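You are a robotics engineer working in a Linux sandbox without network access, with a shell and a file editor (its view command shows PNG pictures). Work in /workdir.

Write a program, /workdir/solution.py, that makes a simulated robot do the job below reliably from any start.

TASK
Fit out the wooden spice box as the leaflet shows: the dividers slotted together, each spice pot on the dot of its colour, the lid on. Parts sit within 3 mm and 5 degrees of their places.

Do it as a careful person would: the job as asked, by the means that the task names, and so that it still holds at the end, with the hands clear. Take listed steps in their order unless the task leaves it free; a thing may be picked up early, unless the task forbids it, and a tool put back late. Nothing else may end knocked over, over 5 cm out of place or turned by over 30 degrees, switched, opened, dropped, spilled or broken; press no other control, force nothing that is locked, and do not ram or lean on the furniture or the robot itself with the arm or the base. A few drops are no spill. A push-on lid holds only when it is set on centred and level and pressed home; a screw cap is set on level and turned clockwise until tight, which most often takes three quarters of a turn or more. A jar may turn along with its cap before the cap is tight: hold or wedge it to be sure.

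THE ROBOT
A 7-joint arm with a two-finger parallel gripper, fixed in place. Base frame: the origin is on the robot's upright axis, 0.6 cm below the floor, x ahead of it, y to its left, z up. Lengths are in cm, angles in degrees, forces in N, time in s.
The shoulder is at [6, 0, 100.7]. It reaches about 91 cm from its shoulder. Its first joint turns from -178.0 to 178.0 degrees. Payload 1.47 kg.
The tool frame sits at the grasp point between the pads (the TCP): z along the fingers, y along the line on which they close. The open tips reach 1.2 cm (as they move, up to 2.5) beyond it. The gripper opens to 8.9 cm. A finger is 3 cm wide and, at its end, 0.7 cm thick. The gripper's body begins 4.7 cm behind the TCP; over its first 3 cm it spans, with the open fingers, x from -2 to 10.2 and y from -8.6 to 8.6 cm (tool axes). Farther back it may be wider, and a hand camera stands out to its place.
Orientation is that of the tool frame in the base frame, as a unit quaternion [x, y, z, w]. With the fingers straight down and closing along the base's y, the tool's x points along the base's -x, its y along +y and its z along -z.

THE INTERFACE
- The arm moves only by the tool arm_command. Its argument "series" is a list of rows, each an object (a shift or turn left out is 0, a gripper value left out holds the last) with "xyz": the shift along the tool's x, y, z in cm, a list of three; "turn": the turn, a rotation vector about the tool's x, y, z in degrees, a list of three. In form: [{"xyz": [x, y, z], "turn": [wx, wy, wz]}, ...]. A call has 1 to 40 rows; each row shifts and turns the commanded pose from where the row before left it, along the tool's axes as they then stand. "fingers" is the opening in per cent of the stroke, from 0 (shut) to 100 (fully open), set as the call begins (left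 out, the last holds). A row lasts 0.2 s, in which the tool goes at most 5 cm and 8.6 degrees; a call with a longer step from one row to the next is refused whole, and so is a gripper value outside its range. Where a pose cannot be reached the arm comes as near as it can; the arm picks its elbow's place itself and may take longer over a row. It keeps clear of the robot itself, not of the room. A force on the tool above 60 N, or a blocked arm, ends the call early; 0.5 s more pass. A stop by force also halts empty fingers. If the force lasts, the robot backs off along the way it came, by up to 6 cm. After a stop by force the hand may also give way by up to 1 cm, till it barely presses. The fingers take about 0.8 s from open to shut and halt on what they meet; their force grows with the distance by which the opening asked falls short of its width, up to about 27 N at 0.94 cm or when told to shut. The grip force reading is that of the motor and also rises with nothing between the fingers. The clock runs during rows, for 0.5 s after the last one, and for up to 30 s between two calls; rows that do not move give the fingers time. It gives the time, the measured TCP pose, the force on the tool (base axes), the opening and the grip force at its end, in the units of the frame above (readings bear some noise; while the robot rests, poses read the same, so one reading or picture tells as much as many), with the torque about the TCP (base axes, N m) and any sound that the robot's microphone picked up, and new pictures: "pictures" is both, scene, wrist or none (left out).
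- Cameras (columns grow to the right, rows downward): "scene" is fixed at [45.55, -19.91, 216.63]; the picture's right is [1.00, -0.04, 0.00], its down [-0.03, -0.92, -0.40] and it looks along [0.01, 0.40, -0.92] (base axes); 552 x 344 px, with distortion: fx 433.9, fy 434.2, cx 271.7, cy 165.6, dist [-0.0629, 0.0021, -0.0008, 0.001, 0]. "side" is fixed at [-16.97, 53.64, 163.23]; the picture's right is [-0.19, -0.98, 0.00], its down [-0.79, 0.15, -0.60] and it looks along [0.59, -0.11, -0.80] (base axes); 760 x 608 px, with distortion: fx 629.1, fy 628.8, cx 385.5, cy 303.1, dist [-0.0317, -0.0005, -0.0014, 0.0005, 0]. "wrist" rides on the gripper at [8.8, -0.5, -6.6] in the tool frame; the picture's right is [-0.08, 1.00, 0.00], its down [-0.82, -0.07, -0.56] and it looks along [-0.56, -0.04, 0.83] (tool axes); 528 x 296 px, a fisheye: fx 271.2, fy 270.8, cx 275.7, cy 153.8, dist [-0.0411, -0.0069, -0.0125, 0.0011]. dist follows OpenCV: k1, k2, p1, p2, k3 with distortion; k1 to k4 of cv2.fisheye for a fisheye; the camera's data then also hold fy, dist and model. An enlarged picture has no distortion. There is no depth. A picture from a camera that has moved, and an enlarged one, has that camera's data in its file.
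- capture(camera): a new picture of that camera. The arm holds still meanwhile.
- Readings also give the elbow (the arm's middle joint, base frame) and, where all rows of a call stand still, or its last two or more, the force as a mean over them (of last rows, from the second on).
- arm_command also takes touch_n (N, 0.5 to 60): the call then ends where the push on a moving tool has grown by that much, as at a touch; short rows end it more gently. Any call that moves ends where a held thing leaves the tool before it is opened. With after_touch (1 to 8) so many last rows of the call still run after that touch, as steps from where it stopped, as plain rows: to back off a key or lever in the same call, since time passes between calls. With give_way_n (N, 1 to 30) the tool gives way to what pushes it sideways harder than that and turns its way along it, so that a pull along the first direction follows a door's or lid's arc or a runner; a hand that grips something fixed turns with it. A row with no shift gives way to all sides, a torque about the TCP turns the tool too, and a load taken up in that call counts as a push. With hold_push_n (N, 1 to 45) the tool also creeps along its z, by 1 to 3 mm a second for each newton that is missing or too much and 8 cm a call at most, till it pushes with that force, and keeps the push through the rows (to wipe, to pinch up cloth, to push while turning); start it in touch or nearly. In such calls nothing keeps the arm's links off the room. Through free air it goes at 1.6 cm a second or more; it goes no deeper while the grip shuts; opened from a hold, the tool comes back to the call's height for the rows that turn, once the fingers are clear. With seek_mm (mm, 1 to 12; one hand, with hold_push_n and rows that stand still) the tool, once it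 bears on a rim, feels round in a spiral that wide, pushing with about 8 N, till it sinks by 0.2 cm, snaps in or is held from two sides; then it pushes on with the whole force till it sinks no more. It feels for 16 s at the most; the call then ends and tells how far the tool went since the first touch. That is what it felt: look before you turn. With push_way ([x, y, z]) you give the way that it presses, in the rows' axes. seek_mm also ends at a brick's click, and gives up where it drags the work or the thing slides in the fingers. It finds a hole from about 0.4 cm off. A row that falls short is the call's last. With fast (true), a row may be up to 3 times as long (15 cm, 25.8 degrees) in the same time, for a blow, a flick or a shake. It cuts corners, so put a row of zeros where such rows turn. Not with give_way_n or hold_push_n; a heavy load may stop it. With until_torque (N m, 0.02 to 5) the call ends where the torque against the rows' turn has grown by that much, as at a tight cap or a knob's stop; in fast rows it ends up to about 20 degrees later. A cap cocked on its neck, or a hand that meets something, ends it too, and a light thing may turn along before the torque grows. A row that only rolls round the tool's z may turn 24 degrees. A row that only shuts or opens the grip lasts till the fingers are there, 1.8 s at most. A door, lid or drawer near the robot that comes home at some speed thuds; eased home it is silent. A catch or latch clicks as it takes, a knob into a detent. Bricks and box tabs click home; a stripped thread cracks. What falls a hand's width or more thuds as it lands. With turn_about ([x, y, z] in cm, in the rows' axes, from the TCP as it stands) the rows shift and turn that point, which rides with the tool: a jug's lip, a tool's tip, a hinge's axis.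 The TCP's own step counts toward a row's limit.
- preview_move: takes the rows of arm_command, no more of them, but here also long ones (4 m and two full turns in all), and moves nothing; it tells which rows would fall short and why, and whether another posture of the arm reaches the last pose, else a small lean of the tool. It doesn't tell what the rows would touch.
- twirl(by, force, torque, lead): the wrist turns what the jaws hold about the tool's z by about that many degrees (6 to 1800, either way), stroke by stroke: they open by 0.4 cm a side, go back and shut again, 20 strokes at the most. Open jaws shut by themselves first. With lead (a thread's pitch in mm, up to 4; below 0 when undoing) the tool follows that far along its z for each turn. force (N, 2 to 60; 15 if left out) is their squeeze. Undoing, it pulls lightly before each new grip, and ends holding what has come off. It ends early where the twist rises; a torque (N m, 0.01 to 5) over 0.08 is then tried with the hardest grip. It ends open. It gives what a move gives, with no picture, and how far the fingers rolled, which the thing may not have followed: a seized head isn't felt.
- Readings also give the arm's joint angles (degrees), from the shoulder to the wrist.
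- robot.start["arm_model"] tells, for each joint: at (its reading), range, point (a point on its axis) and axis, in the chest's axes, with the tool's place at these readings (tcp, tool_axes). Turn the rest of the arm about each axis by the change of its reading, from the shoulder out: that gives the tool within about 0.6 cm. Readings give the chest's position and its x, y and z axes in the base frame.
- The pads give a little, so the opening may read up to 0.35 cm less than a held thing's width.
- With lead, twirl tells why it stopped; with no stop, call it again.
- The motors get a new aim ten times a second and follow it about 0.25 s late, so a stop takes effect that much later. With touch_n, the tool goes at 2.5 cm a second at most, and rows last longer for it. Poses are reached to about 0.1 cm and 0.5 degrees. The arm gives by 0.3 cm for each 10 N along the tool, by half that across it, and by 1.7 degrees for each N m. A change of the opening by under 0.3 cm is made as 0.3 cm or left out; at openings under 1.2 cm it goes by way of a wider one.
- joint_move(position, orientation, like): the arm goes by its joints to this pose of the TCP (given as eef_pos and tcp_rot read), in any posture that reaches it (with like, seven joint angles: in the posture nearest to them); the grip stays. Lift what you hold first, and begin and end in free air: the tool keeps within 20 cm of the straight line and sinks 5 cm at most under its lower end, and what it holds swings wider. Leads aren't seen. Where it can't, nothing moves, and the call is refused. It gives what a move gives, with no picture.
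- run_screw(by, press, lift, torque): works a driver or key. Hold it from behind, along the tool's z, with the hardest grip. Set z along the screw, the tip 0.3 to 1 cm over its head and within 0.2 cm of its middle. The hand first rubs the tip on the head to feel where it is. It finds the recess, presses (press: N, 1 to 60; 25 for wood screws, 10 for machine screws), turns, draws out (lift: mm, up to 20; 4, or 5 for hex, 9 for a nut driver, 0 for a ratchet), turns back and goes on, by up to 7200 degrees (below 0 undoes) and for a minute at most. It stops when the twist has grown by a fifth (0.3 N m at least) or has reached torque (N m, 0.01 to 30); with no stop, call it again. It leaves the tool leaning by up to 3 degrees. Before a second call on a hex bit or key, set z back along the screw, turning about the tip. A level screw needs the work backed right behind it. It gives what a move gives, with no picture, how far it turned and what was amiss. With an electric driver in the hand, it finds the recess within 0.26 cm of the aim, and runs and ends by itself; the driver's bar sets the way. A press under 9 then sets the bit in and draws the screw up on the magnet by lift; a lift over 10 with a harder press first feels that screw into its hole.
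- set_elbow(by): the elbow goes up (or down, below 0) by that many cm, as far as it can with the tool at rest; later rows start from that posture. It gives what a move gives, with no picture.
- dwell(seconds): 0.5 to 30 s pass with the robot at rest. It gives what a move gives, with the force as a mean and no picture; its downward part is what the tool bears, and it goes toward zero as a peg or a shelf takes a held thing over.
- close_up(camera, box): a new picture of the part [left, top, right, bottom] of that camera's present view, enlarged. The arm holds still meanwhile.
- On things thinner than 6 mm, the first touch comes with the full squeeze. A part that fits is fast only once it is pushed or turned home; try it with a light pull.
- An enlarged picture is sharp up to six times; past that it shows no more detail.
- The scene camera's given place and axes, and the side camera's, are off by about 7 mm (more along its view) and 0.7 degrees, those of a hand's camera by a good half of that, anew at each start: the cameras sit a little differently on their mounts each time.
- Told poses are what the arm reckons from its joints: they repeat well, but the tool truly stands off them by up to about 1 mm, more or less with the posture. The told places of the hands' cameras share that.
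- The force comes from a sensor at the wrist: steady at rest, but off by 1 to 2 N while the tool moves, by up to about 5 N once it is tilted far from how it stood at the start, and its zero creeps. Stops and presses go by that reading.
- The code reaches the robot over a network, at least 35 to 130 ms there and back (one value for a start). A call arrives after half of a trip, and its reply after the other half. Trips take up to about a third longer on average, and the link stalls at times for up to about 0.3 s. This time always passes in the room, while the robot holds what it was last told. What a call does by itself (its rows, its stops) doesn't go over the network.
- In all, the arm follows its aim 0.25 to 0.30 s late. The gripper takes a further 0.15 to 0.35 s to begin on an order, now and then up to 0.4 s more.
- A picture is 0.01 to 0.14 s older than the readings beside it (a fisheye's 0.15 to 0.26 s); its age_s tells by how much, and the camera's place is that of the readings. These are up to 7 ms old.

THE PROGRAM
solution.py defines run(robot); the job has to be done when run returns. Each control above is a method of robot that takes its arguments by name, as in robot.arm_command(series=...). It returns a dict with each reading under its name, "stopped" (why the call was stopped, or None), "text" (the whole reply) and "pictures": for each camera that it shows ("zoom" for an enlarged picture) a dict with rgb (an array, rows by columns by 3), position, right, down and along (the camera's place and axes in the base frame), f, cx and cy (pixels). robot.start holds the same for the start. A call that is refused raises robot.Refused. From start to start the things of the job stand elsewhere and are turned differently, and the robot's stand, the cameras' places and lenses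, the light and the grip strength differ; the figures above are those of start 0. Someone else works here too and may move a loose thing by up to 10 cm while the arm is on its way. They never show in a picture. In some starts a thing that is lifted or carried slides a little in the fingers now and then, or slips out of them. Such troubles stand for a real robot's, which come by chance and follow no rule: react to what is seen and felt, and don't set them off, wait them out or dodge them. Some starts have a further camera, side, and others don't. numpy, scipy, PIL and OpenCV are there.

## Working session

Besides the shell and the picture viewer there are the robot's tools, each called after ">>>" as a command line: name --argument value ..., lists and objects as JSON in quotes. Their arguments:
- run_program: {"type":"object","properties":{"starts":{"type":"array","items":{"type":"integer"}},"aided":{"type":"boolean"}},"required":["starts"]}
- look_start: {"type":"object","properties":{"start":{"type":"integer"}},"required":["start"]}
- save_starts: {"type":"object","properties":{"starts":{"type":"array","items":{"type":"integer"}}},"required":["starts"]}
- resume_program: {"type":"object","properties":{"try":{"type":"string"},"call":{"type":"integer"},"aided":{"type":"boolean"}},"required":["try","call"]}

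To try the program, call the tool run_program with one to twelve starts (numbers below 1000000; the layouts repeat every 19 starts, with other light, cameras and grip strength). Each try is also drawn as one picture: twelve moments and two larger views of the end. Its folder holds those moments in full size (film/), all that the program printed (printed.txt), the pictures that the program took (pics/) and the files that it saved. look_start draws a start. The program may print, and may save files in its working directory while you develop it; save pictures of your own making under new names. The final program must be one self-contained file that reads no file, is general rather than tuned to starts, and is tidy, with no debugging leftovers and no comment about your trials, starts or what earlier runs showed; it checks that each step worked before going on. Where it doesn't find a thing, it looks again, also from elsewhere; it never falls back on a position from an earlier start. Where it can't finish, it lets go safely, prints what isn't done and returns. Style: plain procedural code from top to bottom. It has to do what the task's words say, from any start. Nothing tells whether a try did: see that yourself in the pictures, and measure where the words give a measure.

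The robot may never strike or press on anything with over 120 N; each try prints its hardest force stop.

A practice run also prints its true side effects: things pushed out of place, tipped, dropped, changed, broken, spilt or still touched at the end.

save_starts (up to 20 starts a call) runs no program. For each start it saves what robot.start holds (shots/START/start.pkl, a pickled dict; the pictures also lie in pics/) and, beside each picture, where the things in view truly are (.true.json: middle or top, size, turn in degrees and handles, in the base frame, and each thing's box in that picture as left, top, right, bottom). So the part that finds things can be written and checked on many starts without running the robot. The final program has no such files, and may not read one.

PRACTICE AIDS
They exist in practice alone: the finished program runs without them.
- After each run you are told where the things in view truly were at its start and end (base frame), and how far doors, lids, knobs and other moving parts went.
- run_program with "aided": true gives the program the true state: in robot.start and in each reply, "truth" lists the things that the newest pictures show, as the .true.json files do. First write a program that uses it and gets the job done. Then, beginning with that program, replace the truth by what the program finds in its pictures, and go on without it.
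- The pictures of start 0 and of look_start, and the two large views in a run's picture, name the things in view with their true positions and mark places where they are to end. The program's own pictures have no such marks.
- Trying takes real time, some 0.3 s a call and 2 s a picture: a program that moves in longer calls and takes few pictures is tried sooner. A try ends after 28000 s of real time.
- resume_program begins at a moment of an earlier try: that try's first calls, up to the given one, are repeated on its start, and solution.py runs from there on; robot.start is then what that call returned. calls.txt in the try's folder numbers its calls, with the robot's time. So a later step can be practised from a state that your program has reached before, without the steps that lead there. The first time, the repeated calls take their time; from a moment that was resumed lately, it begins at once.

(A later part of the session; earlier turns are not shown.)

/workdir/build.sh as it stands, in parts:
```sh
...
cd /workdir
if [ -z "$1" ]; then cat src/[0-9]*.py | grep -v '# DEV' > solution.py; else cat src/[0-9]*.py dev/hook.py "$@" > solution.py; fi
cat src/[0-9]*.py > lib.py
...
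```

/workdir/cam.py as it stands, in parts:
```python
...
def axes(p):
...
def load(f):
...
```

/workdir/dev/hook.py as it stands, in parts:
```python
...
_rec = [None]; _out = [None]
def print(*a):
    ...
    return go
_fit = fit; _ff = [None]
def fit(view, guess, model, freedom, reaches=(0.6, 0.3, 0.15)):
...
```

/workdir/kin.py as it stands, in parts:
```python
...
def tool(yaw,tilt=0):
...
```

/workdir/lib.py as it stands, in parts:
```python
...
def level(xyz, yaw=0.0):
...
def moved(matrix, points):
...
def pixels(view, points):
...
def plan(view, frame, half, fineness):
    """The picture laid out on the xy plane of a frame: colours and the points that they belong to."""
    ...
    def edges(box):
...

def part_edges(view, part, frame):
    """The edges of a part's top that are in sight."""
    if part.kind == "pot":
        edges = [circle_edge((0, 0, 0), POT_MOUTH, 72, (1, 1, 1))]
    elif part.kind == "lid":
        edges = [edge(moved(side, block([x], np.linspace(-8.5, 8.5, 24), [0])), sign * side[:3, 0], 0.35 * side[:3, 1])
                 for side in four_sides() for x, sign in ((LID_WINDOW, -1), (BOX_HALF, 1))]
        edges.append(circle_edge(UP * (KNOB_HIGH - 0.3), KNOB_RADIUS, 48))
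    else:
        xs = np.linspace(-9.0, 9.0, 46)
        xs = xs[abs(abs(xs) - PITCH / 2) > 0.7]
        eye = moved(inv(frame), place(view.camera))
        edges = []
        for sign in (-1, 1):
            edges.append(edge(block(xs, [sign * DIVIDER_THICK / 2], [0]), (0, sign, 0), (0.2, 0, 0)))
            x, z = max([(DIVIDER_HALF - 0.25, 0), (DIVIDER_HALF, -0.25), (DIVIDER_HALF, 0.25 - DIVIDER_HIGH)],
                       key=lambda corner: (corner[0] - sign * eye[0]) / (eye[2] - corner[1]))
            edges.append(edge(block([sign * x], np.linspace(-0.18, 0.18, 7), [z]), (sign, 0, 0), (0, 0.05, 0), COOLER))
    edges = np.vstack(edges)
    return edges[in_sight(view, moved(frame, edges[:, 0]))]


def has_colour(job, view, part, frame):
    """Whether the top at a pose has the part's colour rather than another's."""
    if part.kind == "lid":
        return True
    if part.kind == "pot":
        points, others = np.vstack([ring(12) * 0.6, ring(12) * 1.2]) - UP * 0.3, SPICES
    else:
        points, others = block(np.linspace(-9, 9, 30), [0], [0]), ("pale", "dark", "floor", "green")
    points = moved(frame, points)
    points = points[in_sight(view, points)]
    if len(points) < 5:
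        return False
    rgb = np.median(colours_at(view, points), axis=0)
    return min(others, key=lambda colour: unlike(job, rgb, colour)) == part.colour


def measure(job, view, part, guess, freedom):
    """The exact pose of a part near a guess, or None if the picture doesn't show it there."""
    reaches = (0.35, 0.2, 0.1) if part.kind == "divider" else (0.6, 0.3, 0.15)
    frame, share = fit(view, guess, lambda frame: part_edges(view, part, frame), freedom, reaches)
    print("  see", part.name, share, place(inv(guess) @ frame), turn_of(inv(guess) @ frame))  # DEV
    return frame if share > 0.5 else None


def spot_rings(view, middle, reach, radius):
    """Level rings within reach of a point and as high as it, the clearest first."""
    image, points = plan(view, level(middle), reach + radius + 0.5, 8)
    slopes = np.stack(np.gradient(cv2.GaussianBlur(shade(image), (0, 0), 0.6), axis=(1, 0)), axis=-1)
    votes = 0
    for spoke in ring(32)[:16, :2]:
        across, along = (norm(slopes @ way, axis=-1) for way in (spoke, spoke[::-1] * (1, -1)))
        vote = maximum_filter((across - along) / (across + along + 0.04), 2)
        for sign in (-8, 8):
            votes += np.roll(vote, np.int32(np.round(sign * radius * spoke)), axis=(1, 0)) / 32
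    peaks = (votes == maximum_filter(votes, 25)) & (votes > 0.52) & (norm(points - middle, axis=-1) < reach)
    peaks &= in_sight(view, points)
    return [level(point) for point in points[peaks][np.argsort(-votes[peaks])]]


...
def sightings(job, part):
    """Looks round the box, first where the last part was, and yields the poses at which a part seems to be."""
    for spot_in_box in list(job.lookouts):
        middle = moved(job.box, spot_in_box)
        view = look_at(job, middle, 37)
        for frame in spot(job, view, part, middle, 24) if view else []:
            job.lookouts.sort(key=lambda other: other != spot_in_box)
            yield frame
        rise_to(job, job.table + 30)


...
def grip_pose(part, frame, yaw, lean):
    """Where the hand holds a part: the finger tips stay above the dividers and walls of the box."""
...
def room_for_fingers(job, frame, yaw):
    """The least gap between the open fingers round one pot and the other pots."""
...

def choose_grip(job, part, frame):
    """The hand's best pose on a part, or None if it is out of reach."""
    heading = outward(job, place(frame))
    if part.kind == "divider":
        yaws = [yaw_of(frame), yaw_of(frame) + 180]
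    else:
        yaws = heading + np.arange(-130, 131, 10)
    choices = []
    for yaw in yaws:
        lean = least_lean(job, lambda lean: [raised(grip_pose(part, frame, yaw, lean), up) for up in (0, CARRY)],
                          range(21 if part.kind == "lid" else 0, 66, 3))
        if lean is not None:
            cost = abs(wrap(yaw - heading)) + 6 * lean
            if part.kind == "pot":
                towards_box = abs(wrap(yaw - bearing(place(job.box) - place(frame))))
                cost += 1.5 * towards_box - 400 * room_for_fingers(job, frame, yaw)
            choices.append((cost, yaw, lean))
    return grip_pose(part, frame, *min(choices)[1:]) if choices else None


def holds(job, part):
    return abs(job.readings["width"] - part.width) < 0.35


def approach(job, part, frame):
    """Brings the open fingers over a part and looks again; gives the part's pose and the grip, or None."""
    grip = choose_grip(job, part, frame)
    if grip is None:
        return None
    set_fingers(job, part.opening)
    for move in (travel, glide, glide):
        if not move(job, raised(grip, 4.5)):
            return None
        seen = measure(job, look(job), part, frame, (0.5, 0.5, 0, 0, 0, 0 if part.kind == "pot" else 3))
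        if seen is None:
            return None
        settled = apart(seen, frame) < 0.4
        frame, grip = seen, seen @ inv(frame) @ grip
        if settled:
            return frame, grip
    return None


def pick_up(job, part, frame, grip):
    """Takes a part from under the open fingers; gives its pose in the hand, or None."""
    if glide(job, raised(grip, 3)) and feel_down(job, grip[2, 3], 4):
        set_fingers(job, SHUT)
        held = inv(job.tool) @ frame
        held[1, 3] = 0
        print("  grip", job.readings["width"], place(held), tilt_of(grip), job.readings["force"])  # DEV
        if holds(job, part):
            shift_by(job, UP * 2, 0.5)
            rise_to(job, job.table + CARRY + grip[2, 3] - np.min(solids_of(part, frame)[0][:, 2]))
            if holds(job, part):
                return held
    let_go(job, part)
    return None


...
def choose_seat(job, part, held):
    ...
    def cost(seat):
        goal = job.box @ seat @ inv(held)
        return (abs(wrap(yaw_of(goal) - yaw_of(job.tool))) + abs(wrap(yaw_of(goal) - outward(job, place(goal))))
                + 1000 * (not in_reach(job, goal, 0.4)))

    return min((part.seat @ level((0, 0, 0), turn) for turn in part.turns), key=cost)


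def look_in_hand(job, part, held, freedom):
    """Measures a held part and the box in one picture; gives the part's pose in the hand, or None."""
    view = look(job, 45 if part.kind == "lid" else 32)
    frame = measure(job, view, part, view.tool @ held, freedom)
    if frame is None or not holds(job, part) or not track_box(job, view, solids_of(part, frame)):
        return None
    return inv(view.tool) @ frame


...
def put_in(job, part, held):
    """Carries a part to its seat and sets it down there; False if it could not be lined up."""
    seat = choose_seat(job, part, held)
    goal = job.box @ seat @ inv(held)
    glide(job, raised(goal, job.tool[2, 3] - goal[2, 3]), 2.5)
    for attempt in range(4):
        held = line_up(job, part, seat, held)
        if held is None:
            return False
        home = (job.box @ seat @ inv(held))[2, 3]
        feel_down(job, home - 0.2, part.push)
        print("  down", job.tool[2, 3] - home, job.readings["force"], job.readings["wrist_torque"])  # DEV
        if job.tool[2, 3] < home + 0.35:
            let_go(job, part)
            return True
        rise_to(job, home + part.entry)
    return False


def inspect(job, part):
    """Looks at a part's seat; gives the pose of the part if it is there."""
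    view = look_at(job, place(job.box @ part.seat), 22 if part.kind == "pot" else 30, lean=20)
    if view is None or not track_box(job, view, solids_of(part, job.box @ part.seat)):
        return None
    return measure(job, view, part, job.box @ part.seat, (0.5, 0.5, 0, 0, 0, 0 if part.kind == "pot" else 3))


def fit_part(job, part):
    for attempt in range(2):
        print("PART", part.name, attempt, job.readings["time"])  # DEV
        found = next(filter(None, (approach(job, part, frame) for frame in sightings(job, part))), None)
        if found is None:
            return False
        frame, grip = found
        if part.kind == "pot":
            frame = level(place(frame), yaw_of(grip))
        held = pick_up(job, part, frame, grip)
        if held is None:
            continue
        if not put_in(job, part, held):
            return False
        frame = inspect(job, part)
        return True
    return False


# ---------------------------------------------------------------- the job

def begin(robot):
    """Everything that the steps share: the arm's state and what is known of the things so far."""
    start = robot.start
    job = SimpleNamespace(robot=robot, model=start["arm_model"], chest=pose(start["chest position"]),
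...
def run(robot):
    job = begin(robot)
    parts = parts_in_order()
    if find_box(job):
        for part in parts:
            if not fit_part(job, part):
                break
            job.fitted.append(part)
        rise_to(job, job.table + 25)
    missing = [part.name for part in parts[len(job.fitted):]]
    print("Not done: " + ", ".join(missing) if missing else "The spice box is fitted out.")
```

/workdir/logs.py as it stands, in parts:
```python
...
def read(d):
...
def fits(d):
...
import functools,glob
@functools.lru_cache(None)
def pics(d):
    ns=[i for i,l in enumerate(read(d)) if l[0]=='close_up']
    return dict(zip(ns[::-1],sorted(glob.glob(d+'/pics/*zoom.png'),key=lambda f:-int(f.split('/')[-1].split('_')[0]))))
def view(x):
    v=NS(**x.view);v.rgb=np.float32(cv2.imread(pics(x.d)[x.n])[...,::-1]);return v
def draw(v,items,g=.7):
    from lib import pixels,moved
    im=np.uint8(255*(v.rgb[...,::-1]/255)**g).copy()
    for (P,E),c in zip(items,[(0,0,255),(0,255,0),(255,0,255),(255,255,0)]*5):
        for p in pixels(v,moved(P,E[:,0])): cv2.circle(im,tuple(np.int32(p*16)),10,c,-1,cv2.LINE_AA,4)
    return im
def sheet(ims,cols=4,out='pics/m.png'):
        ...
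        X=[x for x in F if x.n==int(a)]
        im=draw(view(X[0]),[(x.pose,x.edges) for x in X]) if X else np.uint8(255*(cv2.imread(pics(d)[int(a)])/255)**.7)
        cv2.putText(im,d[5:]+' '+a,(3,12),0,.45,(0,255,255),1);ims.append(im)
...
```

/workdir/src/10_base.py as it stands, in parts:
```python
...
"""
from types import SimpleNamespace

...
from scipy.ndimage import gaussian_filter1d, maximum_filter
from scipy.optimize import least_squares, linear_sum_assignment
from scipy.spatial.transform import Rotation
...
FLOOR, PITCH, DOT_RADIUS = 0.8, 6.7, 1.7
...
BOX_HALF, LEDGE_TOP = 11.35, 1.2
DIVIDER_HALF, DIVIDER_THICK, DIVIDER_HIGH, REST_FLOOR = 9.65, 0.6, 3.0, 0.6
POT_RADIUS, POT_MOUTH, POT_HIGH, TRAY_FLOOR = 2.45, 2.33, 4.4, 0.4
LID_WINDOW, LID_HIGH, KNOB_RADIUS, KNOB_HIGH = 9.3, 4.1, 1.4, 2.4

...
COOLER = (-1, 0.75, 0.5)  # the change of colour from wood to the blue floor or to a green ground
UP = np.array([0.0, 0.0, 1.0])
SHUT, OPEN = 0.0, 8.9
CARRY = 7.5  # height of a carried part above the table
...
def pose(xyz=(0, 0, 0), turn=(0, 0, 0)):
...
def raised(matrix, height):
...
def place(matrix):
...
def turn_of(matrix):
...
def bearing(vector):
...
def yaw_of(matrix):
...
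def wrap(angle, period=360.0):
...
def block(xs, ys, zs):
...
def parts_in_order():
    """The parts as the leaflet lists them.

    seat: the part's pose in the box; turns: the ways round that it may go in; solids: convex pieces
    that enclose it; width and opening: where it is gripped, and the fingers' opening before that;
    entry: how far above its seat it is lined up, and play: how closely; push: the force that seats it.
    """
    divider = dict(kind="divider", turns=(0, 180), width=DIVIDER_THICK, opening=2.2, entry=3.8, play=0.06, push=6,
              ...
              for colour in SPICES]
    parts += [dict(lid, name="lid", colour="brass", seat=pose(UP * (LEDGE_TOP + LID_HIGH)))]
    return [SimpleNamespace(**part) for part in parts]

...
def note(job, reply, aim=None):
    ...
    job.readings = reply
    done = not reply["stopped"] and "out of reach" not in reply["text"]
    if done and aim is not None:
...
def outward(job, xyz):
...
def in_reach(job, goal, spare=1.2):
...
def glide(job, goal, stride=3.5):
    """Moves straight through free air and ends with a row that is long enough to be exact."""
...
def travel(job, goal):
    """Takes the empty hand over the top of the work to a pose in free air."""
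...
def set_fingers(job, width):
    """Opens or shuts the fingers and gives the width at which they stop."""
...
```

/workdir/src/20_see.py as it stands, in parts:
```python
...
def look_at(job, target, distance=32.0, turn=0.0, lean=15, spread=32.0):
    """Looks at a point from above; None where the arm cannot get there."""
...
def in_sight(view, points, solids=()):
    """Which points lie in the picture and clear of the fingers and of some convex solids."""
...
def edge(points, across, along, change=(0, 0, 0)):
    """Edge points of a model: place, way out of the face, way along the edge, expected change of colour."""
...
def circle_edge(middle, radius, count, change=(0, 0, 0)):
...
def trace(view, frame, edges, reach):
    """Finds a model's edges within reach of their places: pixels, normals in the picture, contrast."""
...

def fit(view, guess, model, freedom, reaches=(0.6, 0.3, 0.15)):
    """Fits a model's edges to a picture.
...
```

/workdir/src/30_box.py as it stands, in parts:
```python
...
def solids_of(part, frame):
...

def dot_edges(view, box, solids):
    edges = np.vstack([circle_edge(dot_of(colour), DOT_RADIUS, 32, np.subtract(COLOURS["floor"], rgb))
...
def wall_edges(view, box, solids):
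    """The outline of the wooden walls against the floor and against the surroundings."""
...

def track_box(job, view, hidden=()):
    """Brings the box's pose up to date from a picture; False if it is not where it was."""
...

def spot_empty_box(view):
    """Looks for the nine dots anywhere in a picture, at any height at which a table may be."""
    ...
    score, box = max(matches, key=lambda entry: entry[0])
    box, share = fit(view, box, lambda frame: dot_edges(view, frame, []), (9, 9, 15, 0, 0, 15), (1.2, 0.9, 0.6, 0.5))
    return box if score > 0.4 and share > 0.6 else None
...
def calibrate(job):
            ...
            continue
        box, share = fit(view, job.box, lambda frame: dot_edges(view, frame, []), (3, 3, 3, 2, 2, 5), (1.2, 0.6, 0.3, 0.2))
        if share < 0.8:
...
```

View /workdir/pics/m.png

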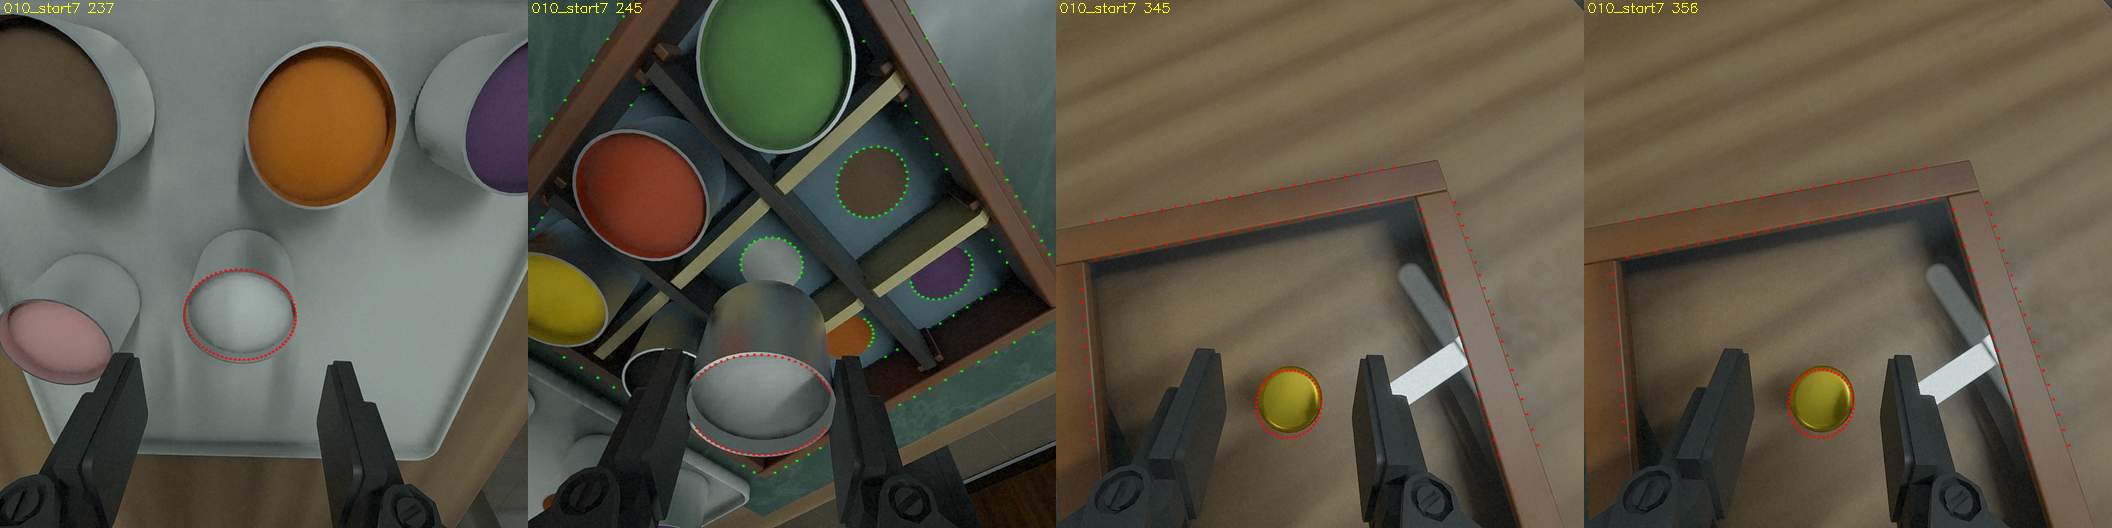

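```bash
cd /workdir && cat > t2.py <<'E'
from lib import *
import logs,pickle,cam
np.set_printoptions(precision=2,suppress=True,linewidth=220)
d='runs/010_start7';F=logs.fits(d);L=logs.read(d)
for x in F:
    if x.who=='measure' and x.part.kind=='divider' and x.freedom[0]>0:
        T=[t for t in L[x.n][2]['truth'] if 'divider' in t['name'] and 'rest' not in t['name']]
        c=moved(x.pose,(0,0,-1.5));t=min(T,key=lambda t:norm(c-t['centre']));e=x.view['tool'][:3,:3].T@(c-t['centre'])
        print(x.n,x.by,x.part.colour,e)
ims=[]
for n in (34,80,88):
    X=[x for x in F if x.n==n and x.who=='measure']
    x=X[0];v=logs.view(x);im=logs.draw(v,[(x.pose,x.edges)]);p=pixels(v,moved(x.pose,x.edges[:,0]));p=p[p[:,1].argmin()].astype(int)
    ims.append(cv2.resize(im[max(0,p[1]-40):max(0,p[1]-40)+110,p[0]-55:p[0]+55],None,fx=4,fy=4,interpolation=cv2.INTER_CUBIC))
x=[x for x in F if x.n==345][0];v=logs.view(x);table=x.job.table
v2=pickle.load(open('runs/006_start7/lid.pkl','rb'))[0];v3=pickle.load(open('runs/006_start7/rest.pkl','rb'))[0]
for w in (v,v2,v3):
    im=np.uint8(255*(plan(w,level((92.5,9.1,table+3.6),-69),13,17)[0][...,::-1]/255)**.6).copy()
    for h in (9.3,11.35):
        for s in (-1,1):
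            k=int(round(221+s*h*17));im[k,::12]=(0,0,255);im[::12,k]=(0,0,255)
    ims.append(im)
logs.sheet(ims,3)
E
python3 t2.py
```

```text
24 approach pale [ 0.13 -0.02 -0.05]
32 look_in_hand pale [ 0.13 -0.01  0.04]
44 inspect pale [0.2  0.44 0.03]
50 approach pale [ 0.02  0.02 -0.05]
58 look_in_hand pale [ 0.08 -0.06  0.03]
66 inspect pale [-0.03 -0.12 -0.06]
72 approach dark [-0.01 -0.04 -0.05]
80 look_in_hand dark [-0.07 -0.04  0.06]
88 look_in_hand dark [0.05 0.06 0.  ]
98 inspect dark [ 0.06 -0.02 -0.03]
104 approach dark [-0.3   0.02 -0.08]
117 approach dark [ 0.05 -0.05 -0.04]
125 look_in_hand dark [ 0.04  0.04 -0.02]
135 inspect dark [ 0.05  0.05 -0.03]
```

View /workdir/pics/m.png

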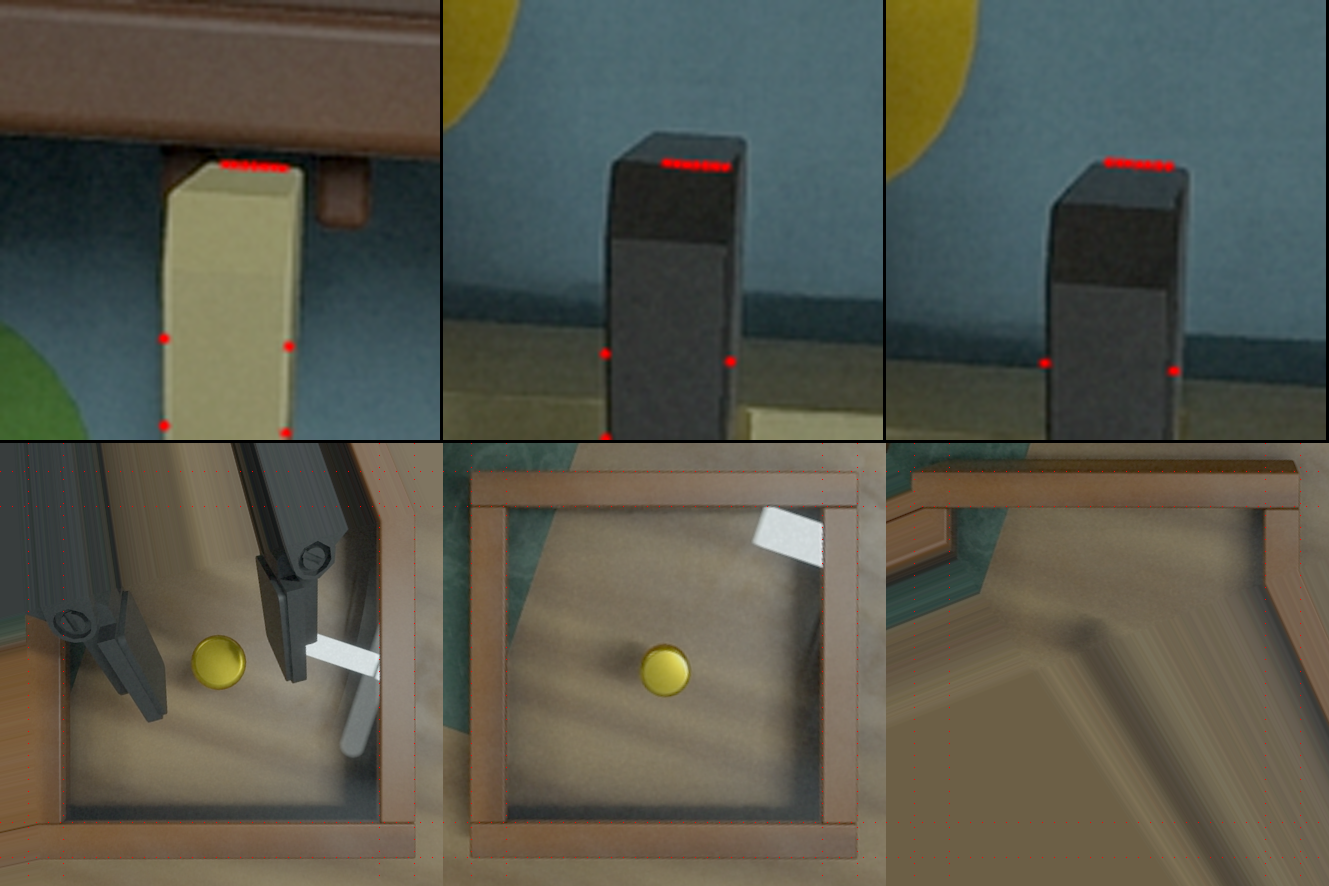

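```bash
cd /workdir && python3 - <<'E'
p='src/10_base.py';s=open(p).read()
s=s.replace("LID_WINDOW, LID_HIGH, KNOB_RADIUS, KNOB_HIGH = 9.3, 4.1, 1.4, 2.4","LID_WINDOW, LID_HIGH, LID_TOP, KNOB_RADIUS, KNOB_HIGH = 9.3, 3.6, 5.0, 1.4, 2.9")
s=s.replace("UP * (LEDGE_TOP + LID_HIGH)","UP * LID_TOP")
open(p,'w').write(s)

p='src/20_see.py';s=open(p).read()
s=s[:s.index("def fit(")]+'''def fit(views, guess, model, freedom, reaches=(0.6, 0.3, 0.15)):
    """Fits a model's edges to some pictures.

    model(view, frame) gives the edges in sight. freedom tells how far the guess may be off along and about
    each of its axes. Gives the pose and, for each picture, the share of the edges that lie where it puts them.
    """
    freedom = np.array(freedom, float)
    free = np.flatnonzero(freedom)

    def posed(values):
        change = np.zeros(6)
        change[free] = values * freedom[free]
        return guess @ pose(change[:3], change[3:])

    def misses(values):
        frame = posed(values)
        return np.concatenate([np.sum((pixels(views[index], moved(frame, points)) - spots) * normals, axis=1)
                               for index, points, spots, normals, _ in traces])

    values, shares = np.zeros(len(free)), np.zeros(len(views))
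    for reach in reaches:
        models = [model(view, posed(values)) for view in views]
        traces = [(index, edges[:, 0], *trace(views[index], posed(values), edges, reach))
                  for index, edges in enumerate(models) if len(edges) >= 10]
        if not traces:
            return guess, np.zeros(len(views))
        owner = np.concatenate([[index] * len(points) for index, points, *_ in traces])
        clear = np.concatenate([contrast > 2.5 for *_, contrast in traces])
        per_cm = np.array([view.f / norm(place(posed(values)) - place(view.camera)) for view in views])[owner]
        for widen in (4, 2, 1, 1, 1):
            weights = 1.5 * clear / np.hypot(1, misses(values) / np.maximum(0.5, 0.2 * reach * per_cm) / widen)
            values = least_squares(lambda values: np.r_[weights * misses(values), values], values, method="lm").x
    hits = clear & (np.abs(misses(values)) < np.maximum(1.0, 0.06 * per_cm))
    for index in set(owner):
        shares[index] = hits[owner == index].mean()
    return posed(values), shares
'''
open(p,'w').write(s)

p='src/30_box.py';s=open(p).read()
s=s.replace("def dot_edges(view, box, solids):","def dot_edges(view, box, solids=()):")
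s=s.replace("box, share = fit(view, box, lambda frame: dot_edges(view, frame, []),","box, (share,) = fit([view], box, dot_edges,")
s=s.replace("box, share = fit(view, job.box, lambda frame: dot_edges(view, frame, []),","box, (share,) = fit([view], job.box, dot_edges,")
s=s.replace(s[s.index("def track_box"):s.index("def spot_empty_box")],"")
open(p,'w').write(s)

p='src/40_parts.py';s=open(p).read()
s=s.replace(s[s.index("def part_edges"):s.index("def has_colour")],'''def divider_edges(part, eye):
    """The long edges of a divider's top, and the outline of its ends."""
    xs = np.linspace(-9.0, 9.0, 46)
    xs = xs[abs(abs(xs) - PITCH / 2) > 0.7]
    inward = np.negative(COOLER if part.colour == "pale" else (0, 1, 0.5))
    edges = []
    for sign in (-1, 1):
        edges.append(edge(block(xs, [sign * DIVIDER_THICK / 2], [0]), (0, sign, 0), (0.2, 0, 0)))
        x, z = max([(DIVIDER_HALF - 0.4, 0), (DIVIDER_HALF, -0.4), (DIVIDER_HALF, 0.4 - DIVIDER_HIGH)],
                   key=lambda corner: (corner[0] - sign * eye[0]) / (eye[2] - corner[1]))
        edges.append(edge(block([sign * x], np.linspace(-0.18, 0.18, 7), [z]), (-sign, 0, 0), (0, 0.05, 0), inward))
    return edges


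def part_edges(view, part, frame, hidden=()):
    """The edges of a part's top that are in sight."""
    if part.kind == "pot":
        edges = [circle_edge((0, 0, 0), POT_MOUTH, 72, (1, 1, 1))]
    elif part.kind == "lid":
        edges = [edge(moved(side, block([x], np.linspace(-8.5, 8.5, 24), [0])), sign * side[:3, 0], 0.35 * side[:3, 1])
                 for side in four_sides() for x, sign in ((LID_WINDOW, -1), (BOX_HALF, 1))]
        edges.append(circle_edge(UP * (KNOB_HIGH - 0.4), KNOB_RADIUS, 48) * np.c_[[1, -1, 1, 1]])
    else:
        edges = divider_edges(part, moved(inv(frame), place(view.camera)))
    edges = np.vstack(edges)
    return edges[in_sight(view, moved(frame, edges[:, 0]), hidden)]


def track_box(job, view, hidden=()):
    """Brings the box's pose up to date from a picture; False if it is not where it was."""
    def edges(view, box):
        solids = [*hidden, *(solid for part in job.fitted for solid in solids_of(part, box @ part.seat))]
        rims = [part_edges(view, part, box @ part.sits, hidden)[::4] for part in job.fitted if part.kind == "pot"]
        return np.vstack([dot_edges(view, box, solids), wall_edges(view, box, solids), *rims])

    box, (share,) = fit([view], job.box, edges, (0.2, 0.2, 0, 0, 0, 0.5))
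    print("  box", share, place(inv(job.box) @ box), wrap(yaw_of(box) - yaw_of(job.box)))  # DEV
    if share > 0.45:
        job.box = box
    return share > 0.45


''')
s=s.replace(s[s.index("def measure"):s.index("def spot_rings")],'''def measure(job, views, part, guess, freedom):
    """The exact pose of a part near a guess, or None if the pictures don't show it there."""
    best, best_share = None, 0.45
    nudges = np.diag(freedom)[np.array(freedom) > (0.2, 0.2, 0.2, 2, 2, 2)]
    for nudge in [np.zeros(6), *nudges, *-nudges, *2 * nudges, *-2 * nudges]:
        frame, shares = fit(views, guess @ pose(nudge[:3], nudge[3:]), lambda view, frame: part_edges(view, part, frame),
                            freedom, (0.35, 0.2, 0.12))
        if shares.min() > best_share:
            best, best_share = frame, shares.min() + 0.03
        if best_share > 0.8:
            break
    print("  see", part.name, best_share - .03, *(() if best is None else (place(inv(guess) @ best), turn_of(inv(guess) @ best))))  # DEV
    return best


''')
s=s.replace("            yield frame\n","            yield view, frame\n").replace("yields the poses at which a part seems to be","yields pictures and poses that seem to show a part")
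open(p,'w').write(s)

p='src/50_handle.py';s=open(p).read()
s=s.replace(s[s.index("def choose_grip"):s.index("def holds")],'''def seats_for(job, part, held, spare):
    """The ways round that a held part can be seated within the arm's reach."""
    seats = [part.seat @ level((0, 0, 0), turn) for turn in part.turns]
    return [seat for seat in seats
            if all(in_reach(job, raised(job.box @ seat @ inv(held), up), spare) for up in (0, CARRY))]


def choose_grip(job, part, frame):
    """The hand's best pose on a part, or None if it is out of reach."""
    heading = outward(job, place(frame))
    if part.kind == "divider":
        yaws = [yaw_of(frame), yaw_of(frame) + 180]
    else:
        yaws = heading + np.arange(-130, 131, 10)
    choices = []
    for yaw, spare in product(yaws, (1.2, 0.4)):
        for lean in range(21 if part.kind == "lid" else 0, 66, 3):
            grip = grip_pose(part, frame, yaw, lean)
            held = inv(grip) @ (level(place(frame), yaw) if part.kind == "pot" else frame)
            if all(in_reach(job, raised(grip, up), spare) for up in (0, CARRY)) and seats_for(job, part, held, spare):
                cost = abs(wrap(yaw - heading)) + 6 * lean - 200 * spare
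                if part.kind == "pot":
                    towards_box = abs(wrap(yaw - bearing(place(job.box) - place(frame))))
                    cost += 1.5 * towards_box - 400 * room_for_fingers(job, frame, yaw)
                choices.append((cost, yaw, lean))
                break
    return grip_pose(part, frame, *min(choices)[1:]) if choices else None


''')
s=s.replace(s[s.index("def approach"):s.index("def pick_up")],'''def approach(job, part, view, frame):
    """Brings the open fingers over a part and looks again; gives the part's pose and the grip, or None."""
    turning = 0 if part.kind == "pot" else 2
    frame = measure(job, [view], part, frame, (0.3, 0.3, 0, 0, 0, turning))
    grip = None if frame is None else choose_grip(job, part, frame)
    if grip is None:
        return None
    set_fingers(job, part.opening)
    if not travel(job, raised(grip, 4.5)):
        return None
    seen = measure(job, [view, look(job)], part, frame, (0.2, 0.2, 0.3, 0, 0, turning))
    return None if seen is None else (seen, seen @ inv(frame) @ grip)


''')
s=s.replace("""        return (abs(wrap(yaw_of(goal) - yaw_of(job.tool))) + abs(wrap(yaw_of(goal) - outward(job, place(goal))))
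                + 1000 * (not in_reach(job, goal, 0.4)))

    return min((part.seat @ level((0, 0, 0), turn) for turn in part.turns), key=cost)
""","""        return abs(wrap(yaw_of(goal) - yaw_of(job.tool))) + abs(wrap(yaw_of(goal) - outward(job, place(goal))))

    return min(seats_for(job, part, held, 1.0) or seats_for(job, part, held, 0) or [part.seat], key=cost)
""")
s=s.replace("measure(job, view, part, view.tool @ held, freedom)","measure(job, [view], part, view.tool @ held, freedom)")
s=s.replace("measure(job, view, part, job.box @ part.seat, (0.5, 0.5, 0, 0, 0, 0 if part.kind == \"pot\" else 3))","measure(job, [view], part, job.box @ part.seat, (0.3, 0.3, 0, 0, 0, 0 if part.kind == \"pot\" else 2))")
s=s.replace("""    glide(job, raised(goal, job.tool[2, 3] - goal[2, 3]), 2.5)
    for attempt in range(4):
""","""    glide(job, raised(goal, job.tool[2, 3] - goal[2, 3]), 2.5)
    for attempt in range(4):
        if not holds(job, part):
            return False
""")
s=s.replace(s[s.index("def fit_part"):],'''def fit_part(job, part):
    for attempt in range(3):
        print("PART", part.name, attempt, job.readings["time"])  # DEV
        found = next(filter(None, (approach(job, part, *seen) for seen in sightings(job, part))), None)
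        if found is None:
            return False
        frame, grip = found
        if part.kind == "pot":
            frame = level(place(frame), yaw_of(grip))
        held = pick_up(job, part, frame, grip)
        if held is None or not put_in(job, part, held):
            if holds(job, part):
                return False
            print("DROP", part.name)  # DEV
            where = np.r_[job.tool[:2, 3], job.table + 2]
            set_fingers(job, OPEN)
            for turn, lean in ((0, 20), (0, -15), (-110, -10), (110, -10)):
                look_at(job, where, 30, turn, lean)
            continue
        frame = inspect(job, part)
        part.sits = part.seat if frame is None else inv(job.box) @ frame
        return True
    return False
''')
open(p,'w').write(s)
p='src/10_base.py';s=open(p).read()
s=s.replace("from types import","from itertools import product\nfrom types import").replace(", linear_sum_assignment","")
open(p,'w').write(s)
p='src/80_begin.py';s=open(p).read()
s=s.replace("""            if not fit_part(job, part):
                break
""","""            if not fit_part(job, part):
                if part.kind == "pot": continue  # DEV
                break
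""")
open(p,'w').write(s)

p='dev/hook.py';s=open(p).read()
s=s[:s.index("_fit = fit")]+'''_fit = fit; _ff = [None]; _views = {}
def fit(views, guess, model, freedom, reaches=(0.6, 0.3, 0.15)):
    r = _fit(views, guess, model, freedom, reaches)
    if _ff[0] is None: _ff[0] = open('fits.pkl', 'wb')
    import sys
    L = sys._getframe(1).f_locals
    for view, share in zip(views, r[1]):
        pickle.dump(dict(n=view.n, ns=[v.n for v in views], who=sys._getframe(1).f_code.co_name, by=sys._getframe(2).f_code.co_name, view={k: v for k, v in vars(view).items() if k != 'rgb'}, guess=guess, freedom=freedom, pose=r[0], share=share, edges=np.float32(model(view, r[0])),
                     part=L.get('part'), job={k: v for k, v in vars(L['job']).items() if k in ('box', 'table', 'colours')} if 'job' in L else None), _ff[0]); _ff[0].flush()
    return r
_close_up = close_up
def close_up(*a):
    v = _close_up(*a); v.n = _rec[0].n
    return v
_look = look
def look(job, *a):
    v = _look(job, *a)
    with open('views.pkl', 'ab') as f: pickle.dump(({k: x for k, x in vars(v).items() if k != 'rgb'}, {k: x for k, x in vars(job).items() if k not in ('robot', 'readings')}), f)
    return v
'''
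open(p,'w').write(s)
p='logs.py';s=open(p).read()
s=s.replace("        im=draw(view(X[0])","        X=list({(x.who,x.part and x.part.name):x for x in sorted(X,key=lambda x:x.share)}.values())\n        im=draw(view(X[0])")
s=s.replace("def draw(","""@functools.lru_cache(None)
def views(d):
    f=open(d+'/views.pkl','rb');V={}
    while True:
        try: v,j=pickle.load(f);V[v['n']]=(v,j)
        except EOFError: return V
def at(d,n):
    v,j=views(d)[n];return view(NS(view=v,d=d,n=n)),NS(**j)
def draw(""")
open(p,'w').write(s)
E
cat > score.py <<'E'
import sys,glob,re,numpy as np,logs
from lib import *
for d in sorted(sum([glob.glob(f'runs/{a}_*') for a in sys.argv[1:]],[]),key=lambda d:(d[:8],int(d.split('start')[1]))):
    L=logs.read(d);T=[r['truth'] for _,_,r in L if r.get('truth') and any('wooden' in t['name'] for t in r['truth'])]
    o=open(d+'/out.txt').read();w={}
    if T:
        T=T[-1];b=[t for t in T if 'wooden' in t['name']][0];B=level(np.subtract(b['centre'],(0,0,1.2)),yaw_of(logs.views(d)[max(logs.views(d))][1]['box']))
        for p in parts_in_order():
            c=moved(B@p.seat,(0,0,{'pot':-2.2,'divider':-1.5,'lid':-.35}[p.kind]))
            e=min([norm(c-t['centre']) for t in T if p.kind in t['name'] and (p.colour in t['name'] or p.kind=='lid')]+[99]);w[p.kind]=round(float(max(w.get(p.kind,0),e)),2)
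    ev=[];part=''
    for l in o.split('\n'):
        n=l[1:l.find(']')]
        if 'PART' in l: part=' '.join(l.split()[2:-2])
        if 'left the tool' in l or 'DROP' in l and not any(part+'@' in e and 'drop' in e for e in ev): ev.append(f'drop {part}@{n}')
        if ' down ' in l and float(l.split()[2])>.35: ev.append(f'block {part}@{n}:{l.split()[2]}')
        if 'REFUSED' in l: ev.append('refused@'+n)
        if 'EVENT' in l: ev.append(l.split('EVENT')[1].strip()+'@'+n)
    print(d[5:],w,'reach',o.count('out of reach'),ev,o.strip().split('\n')[-1][:50])
E
./build.sh dev/full.py
```

```text
unused ['_views'] lines 995
```

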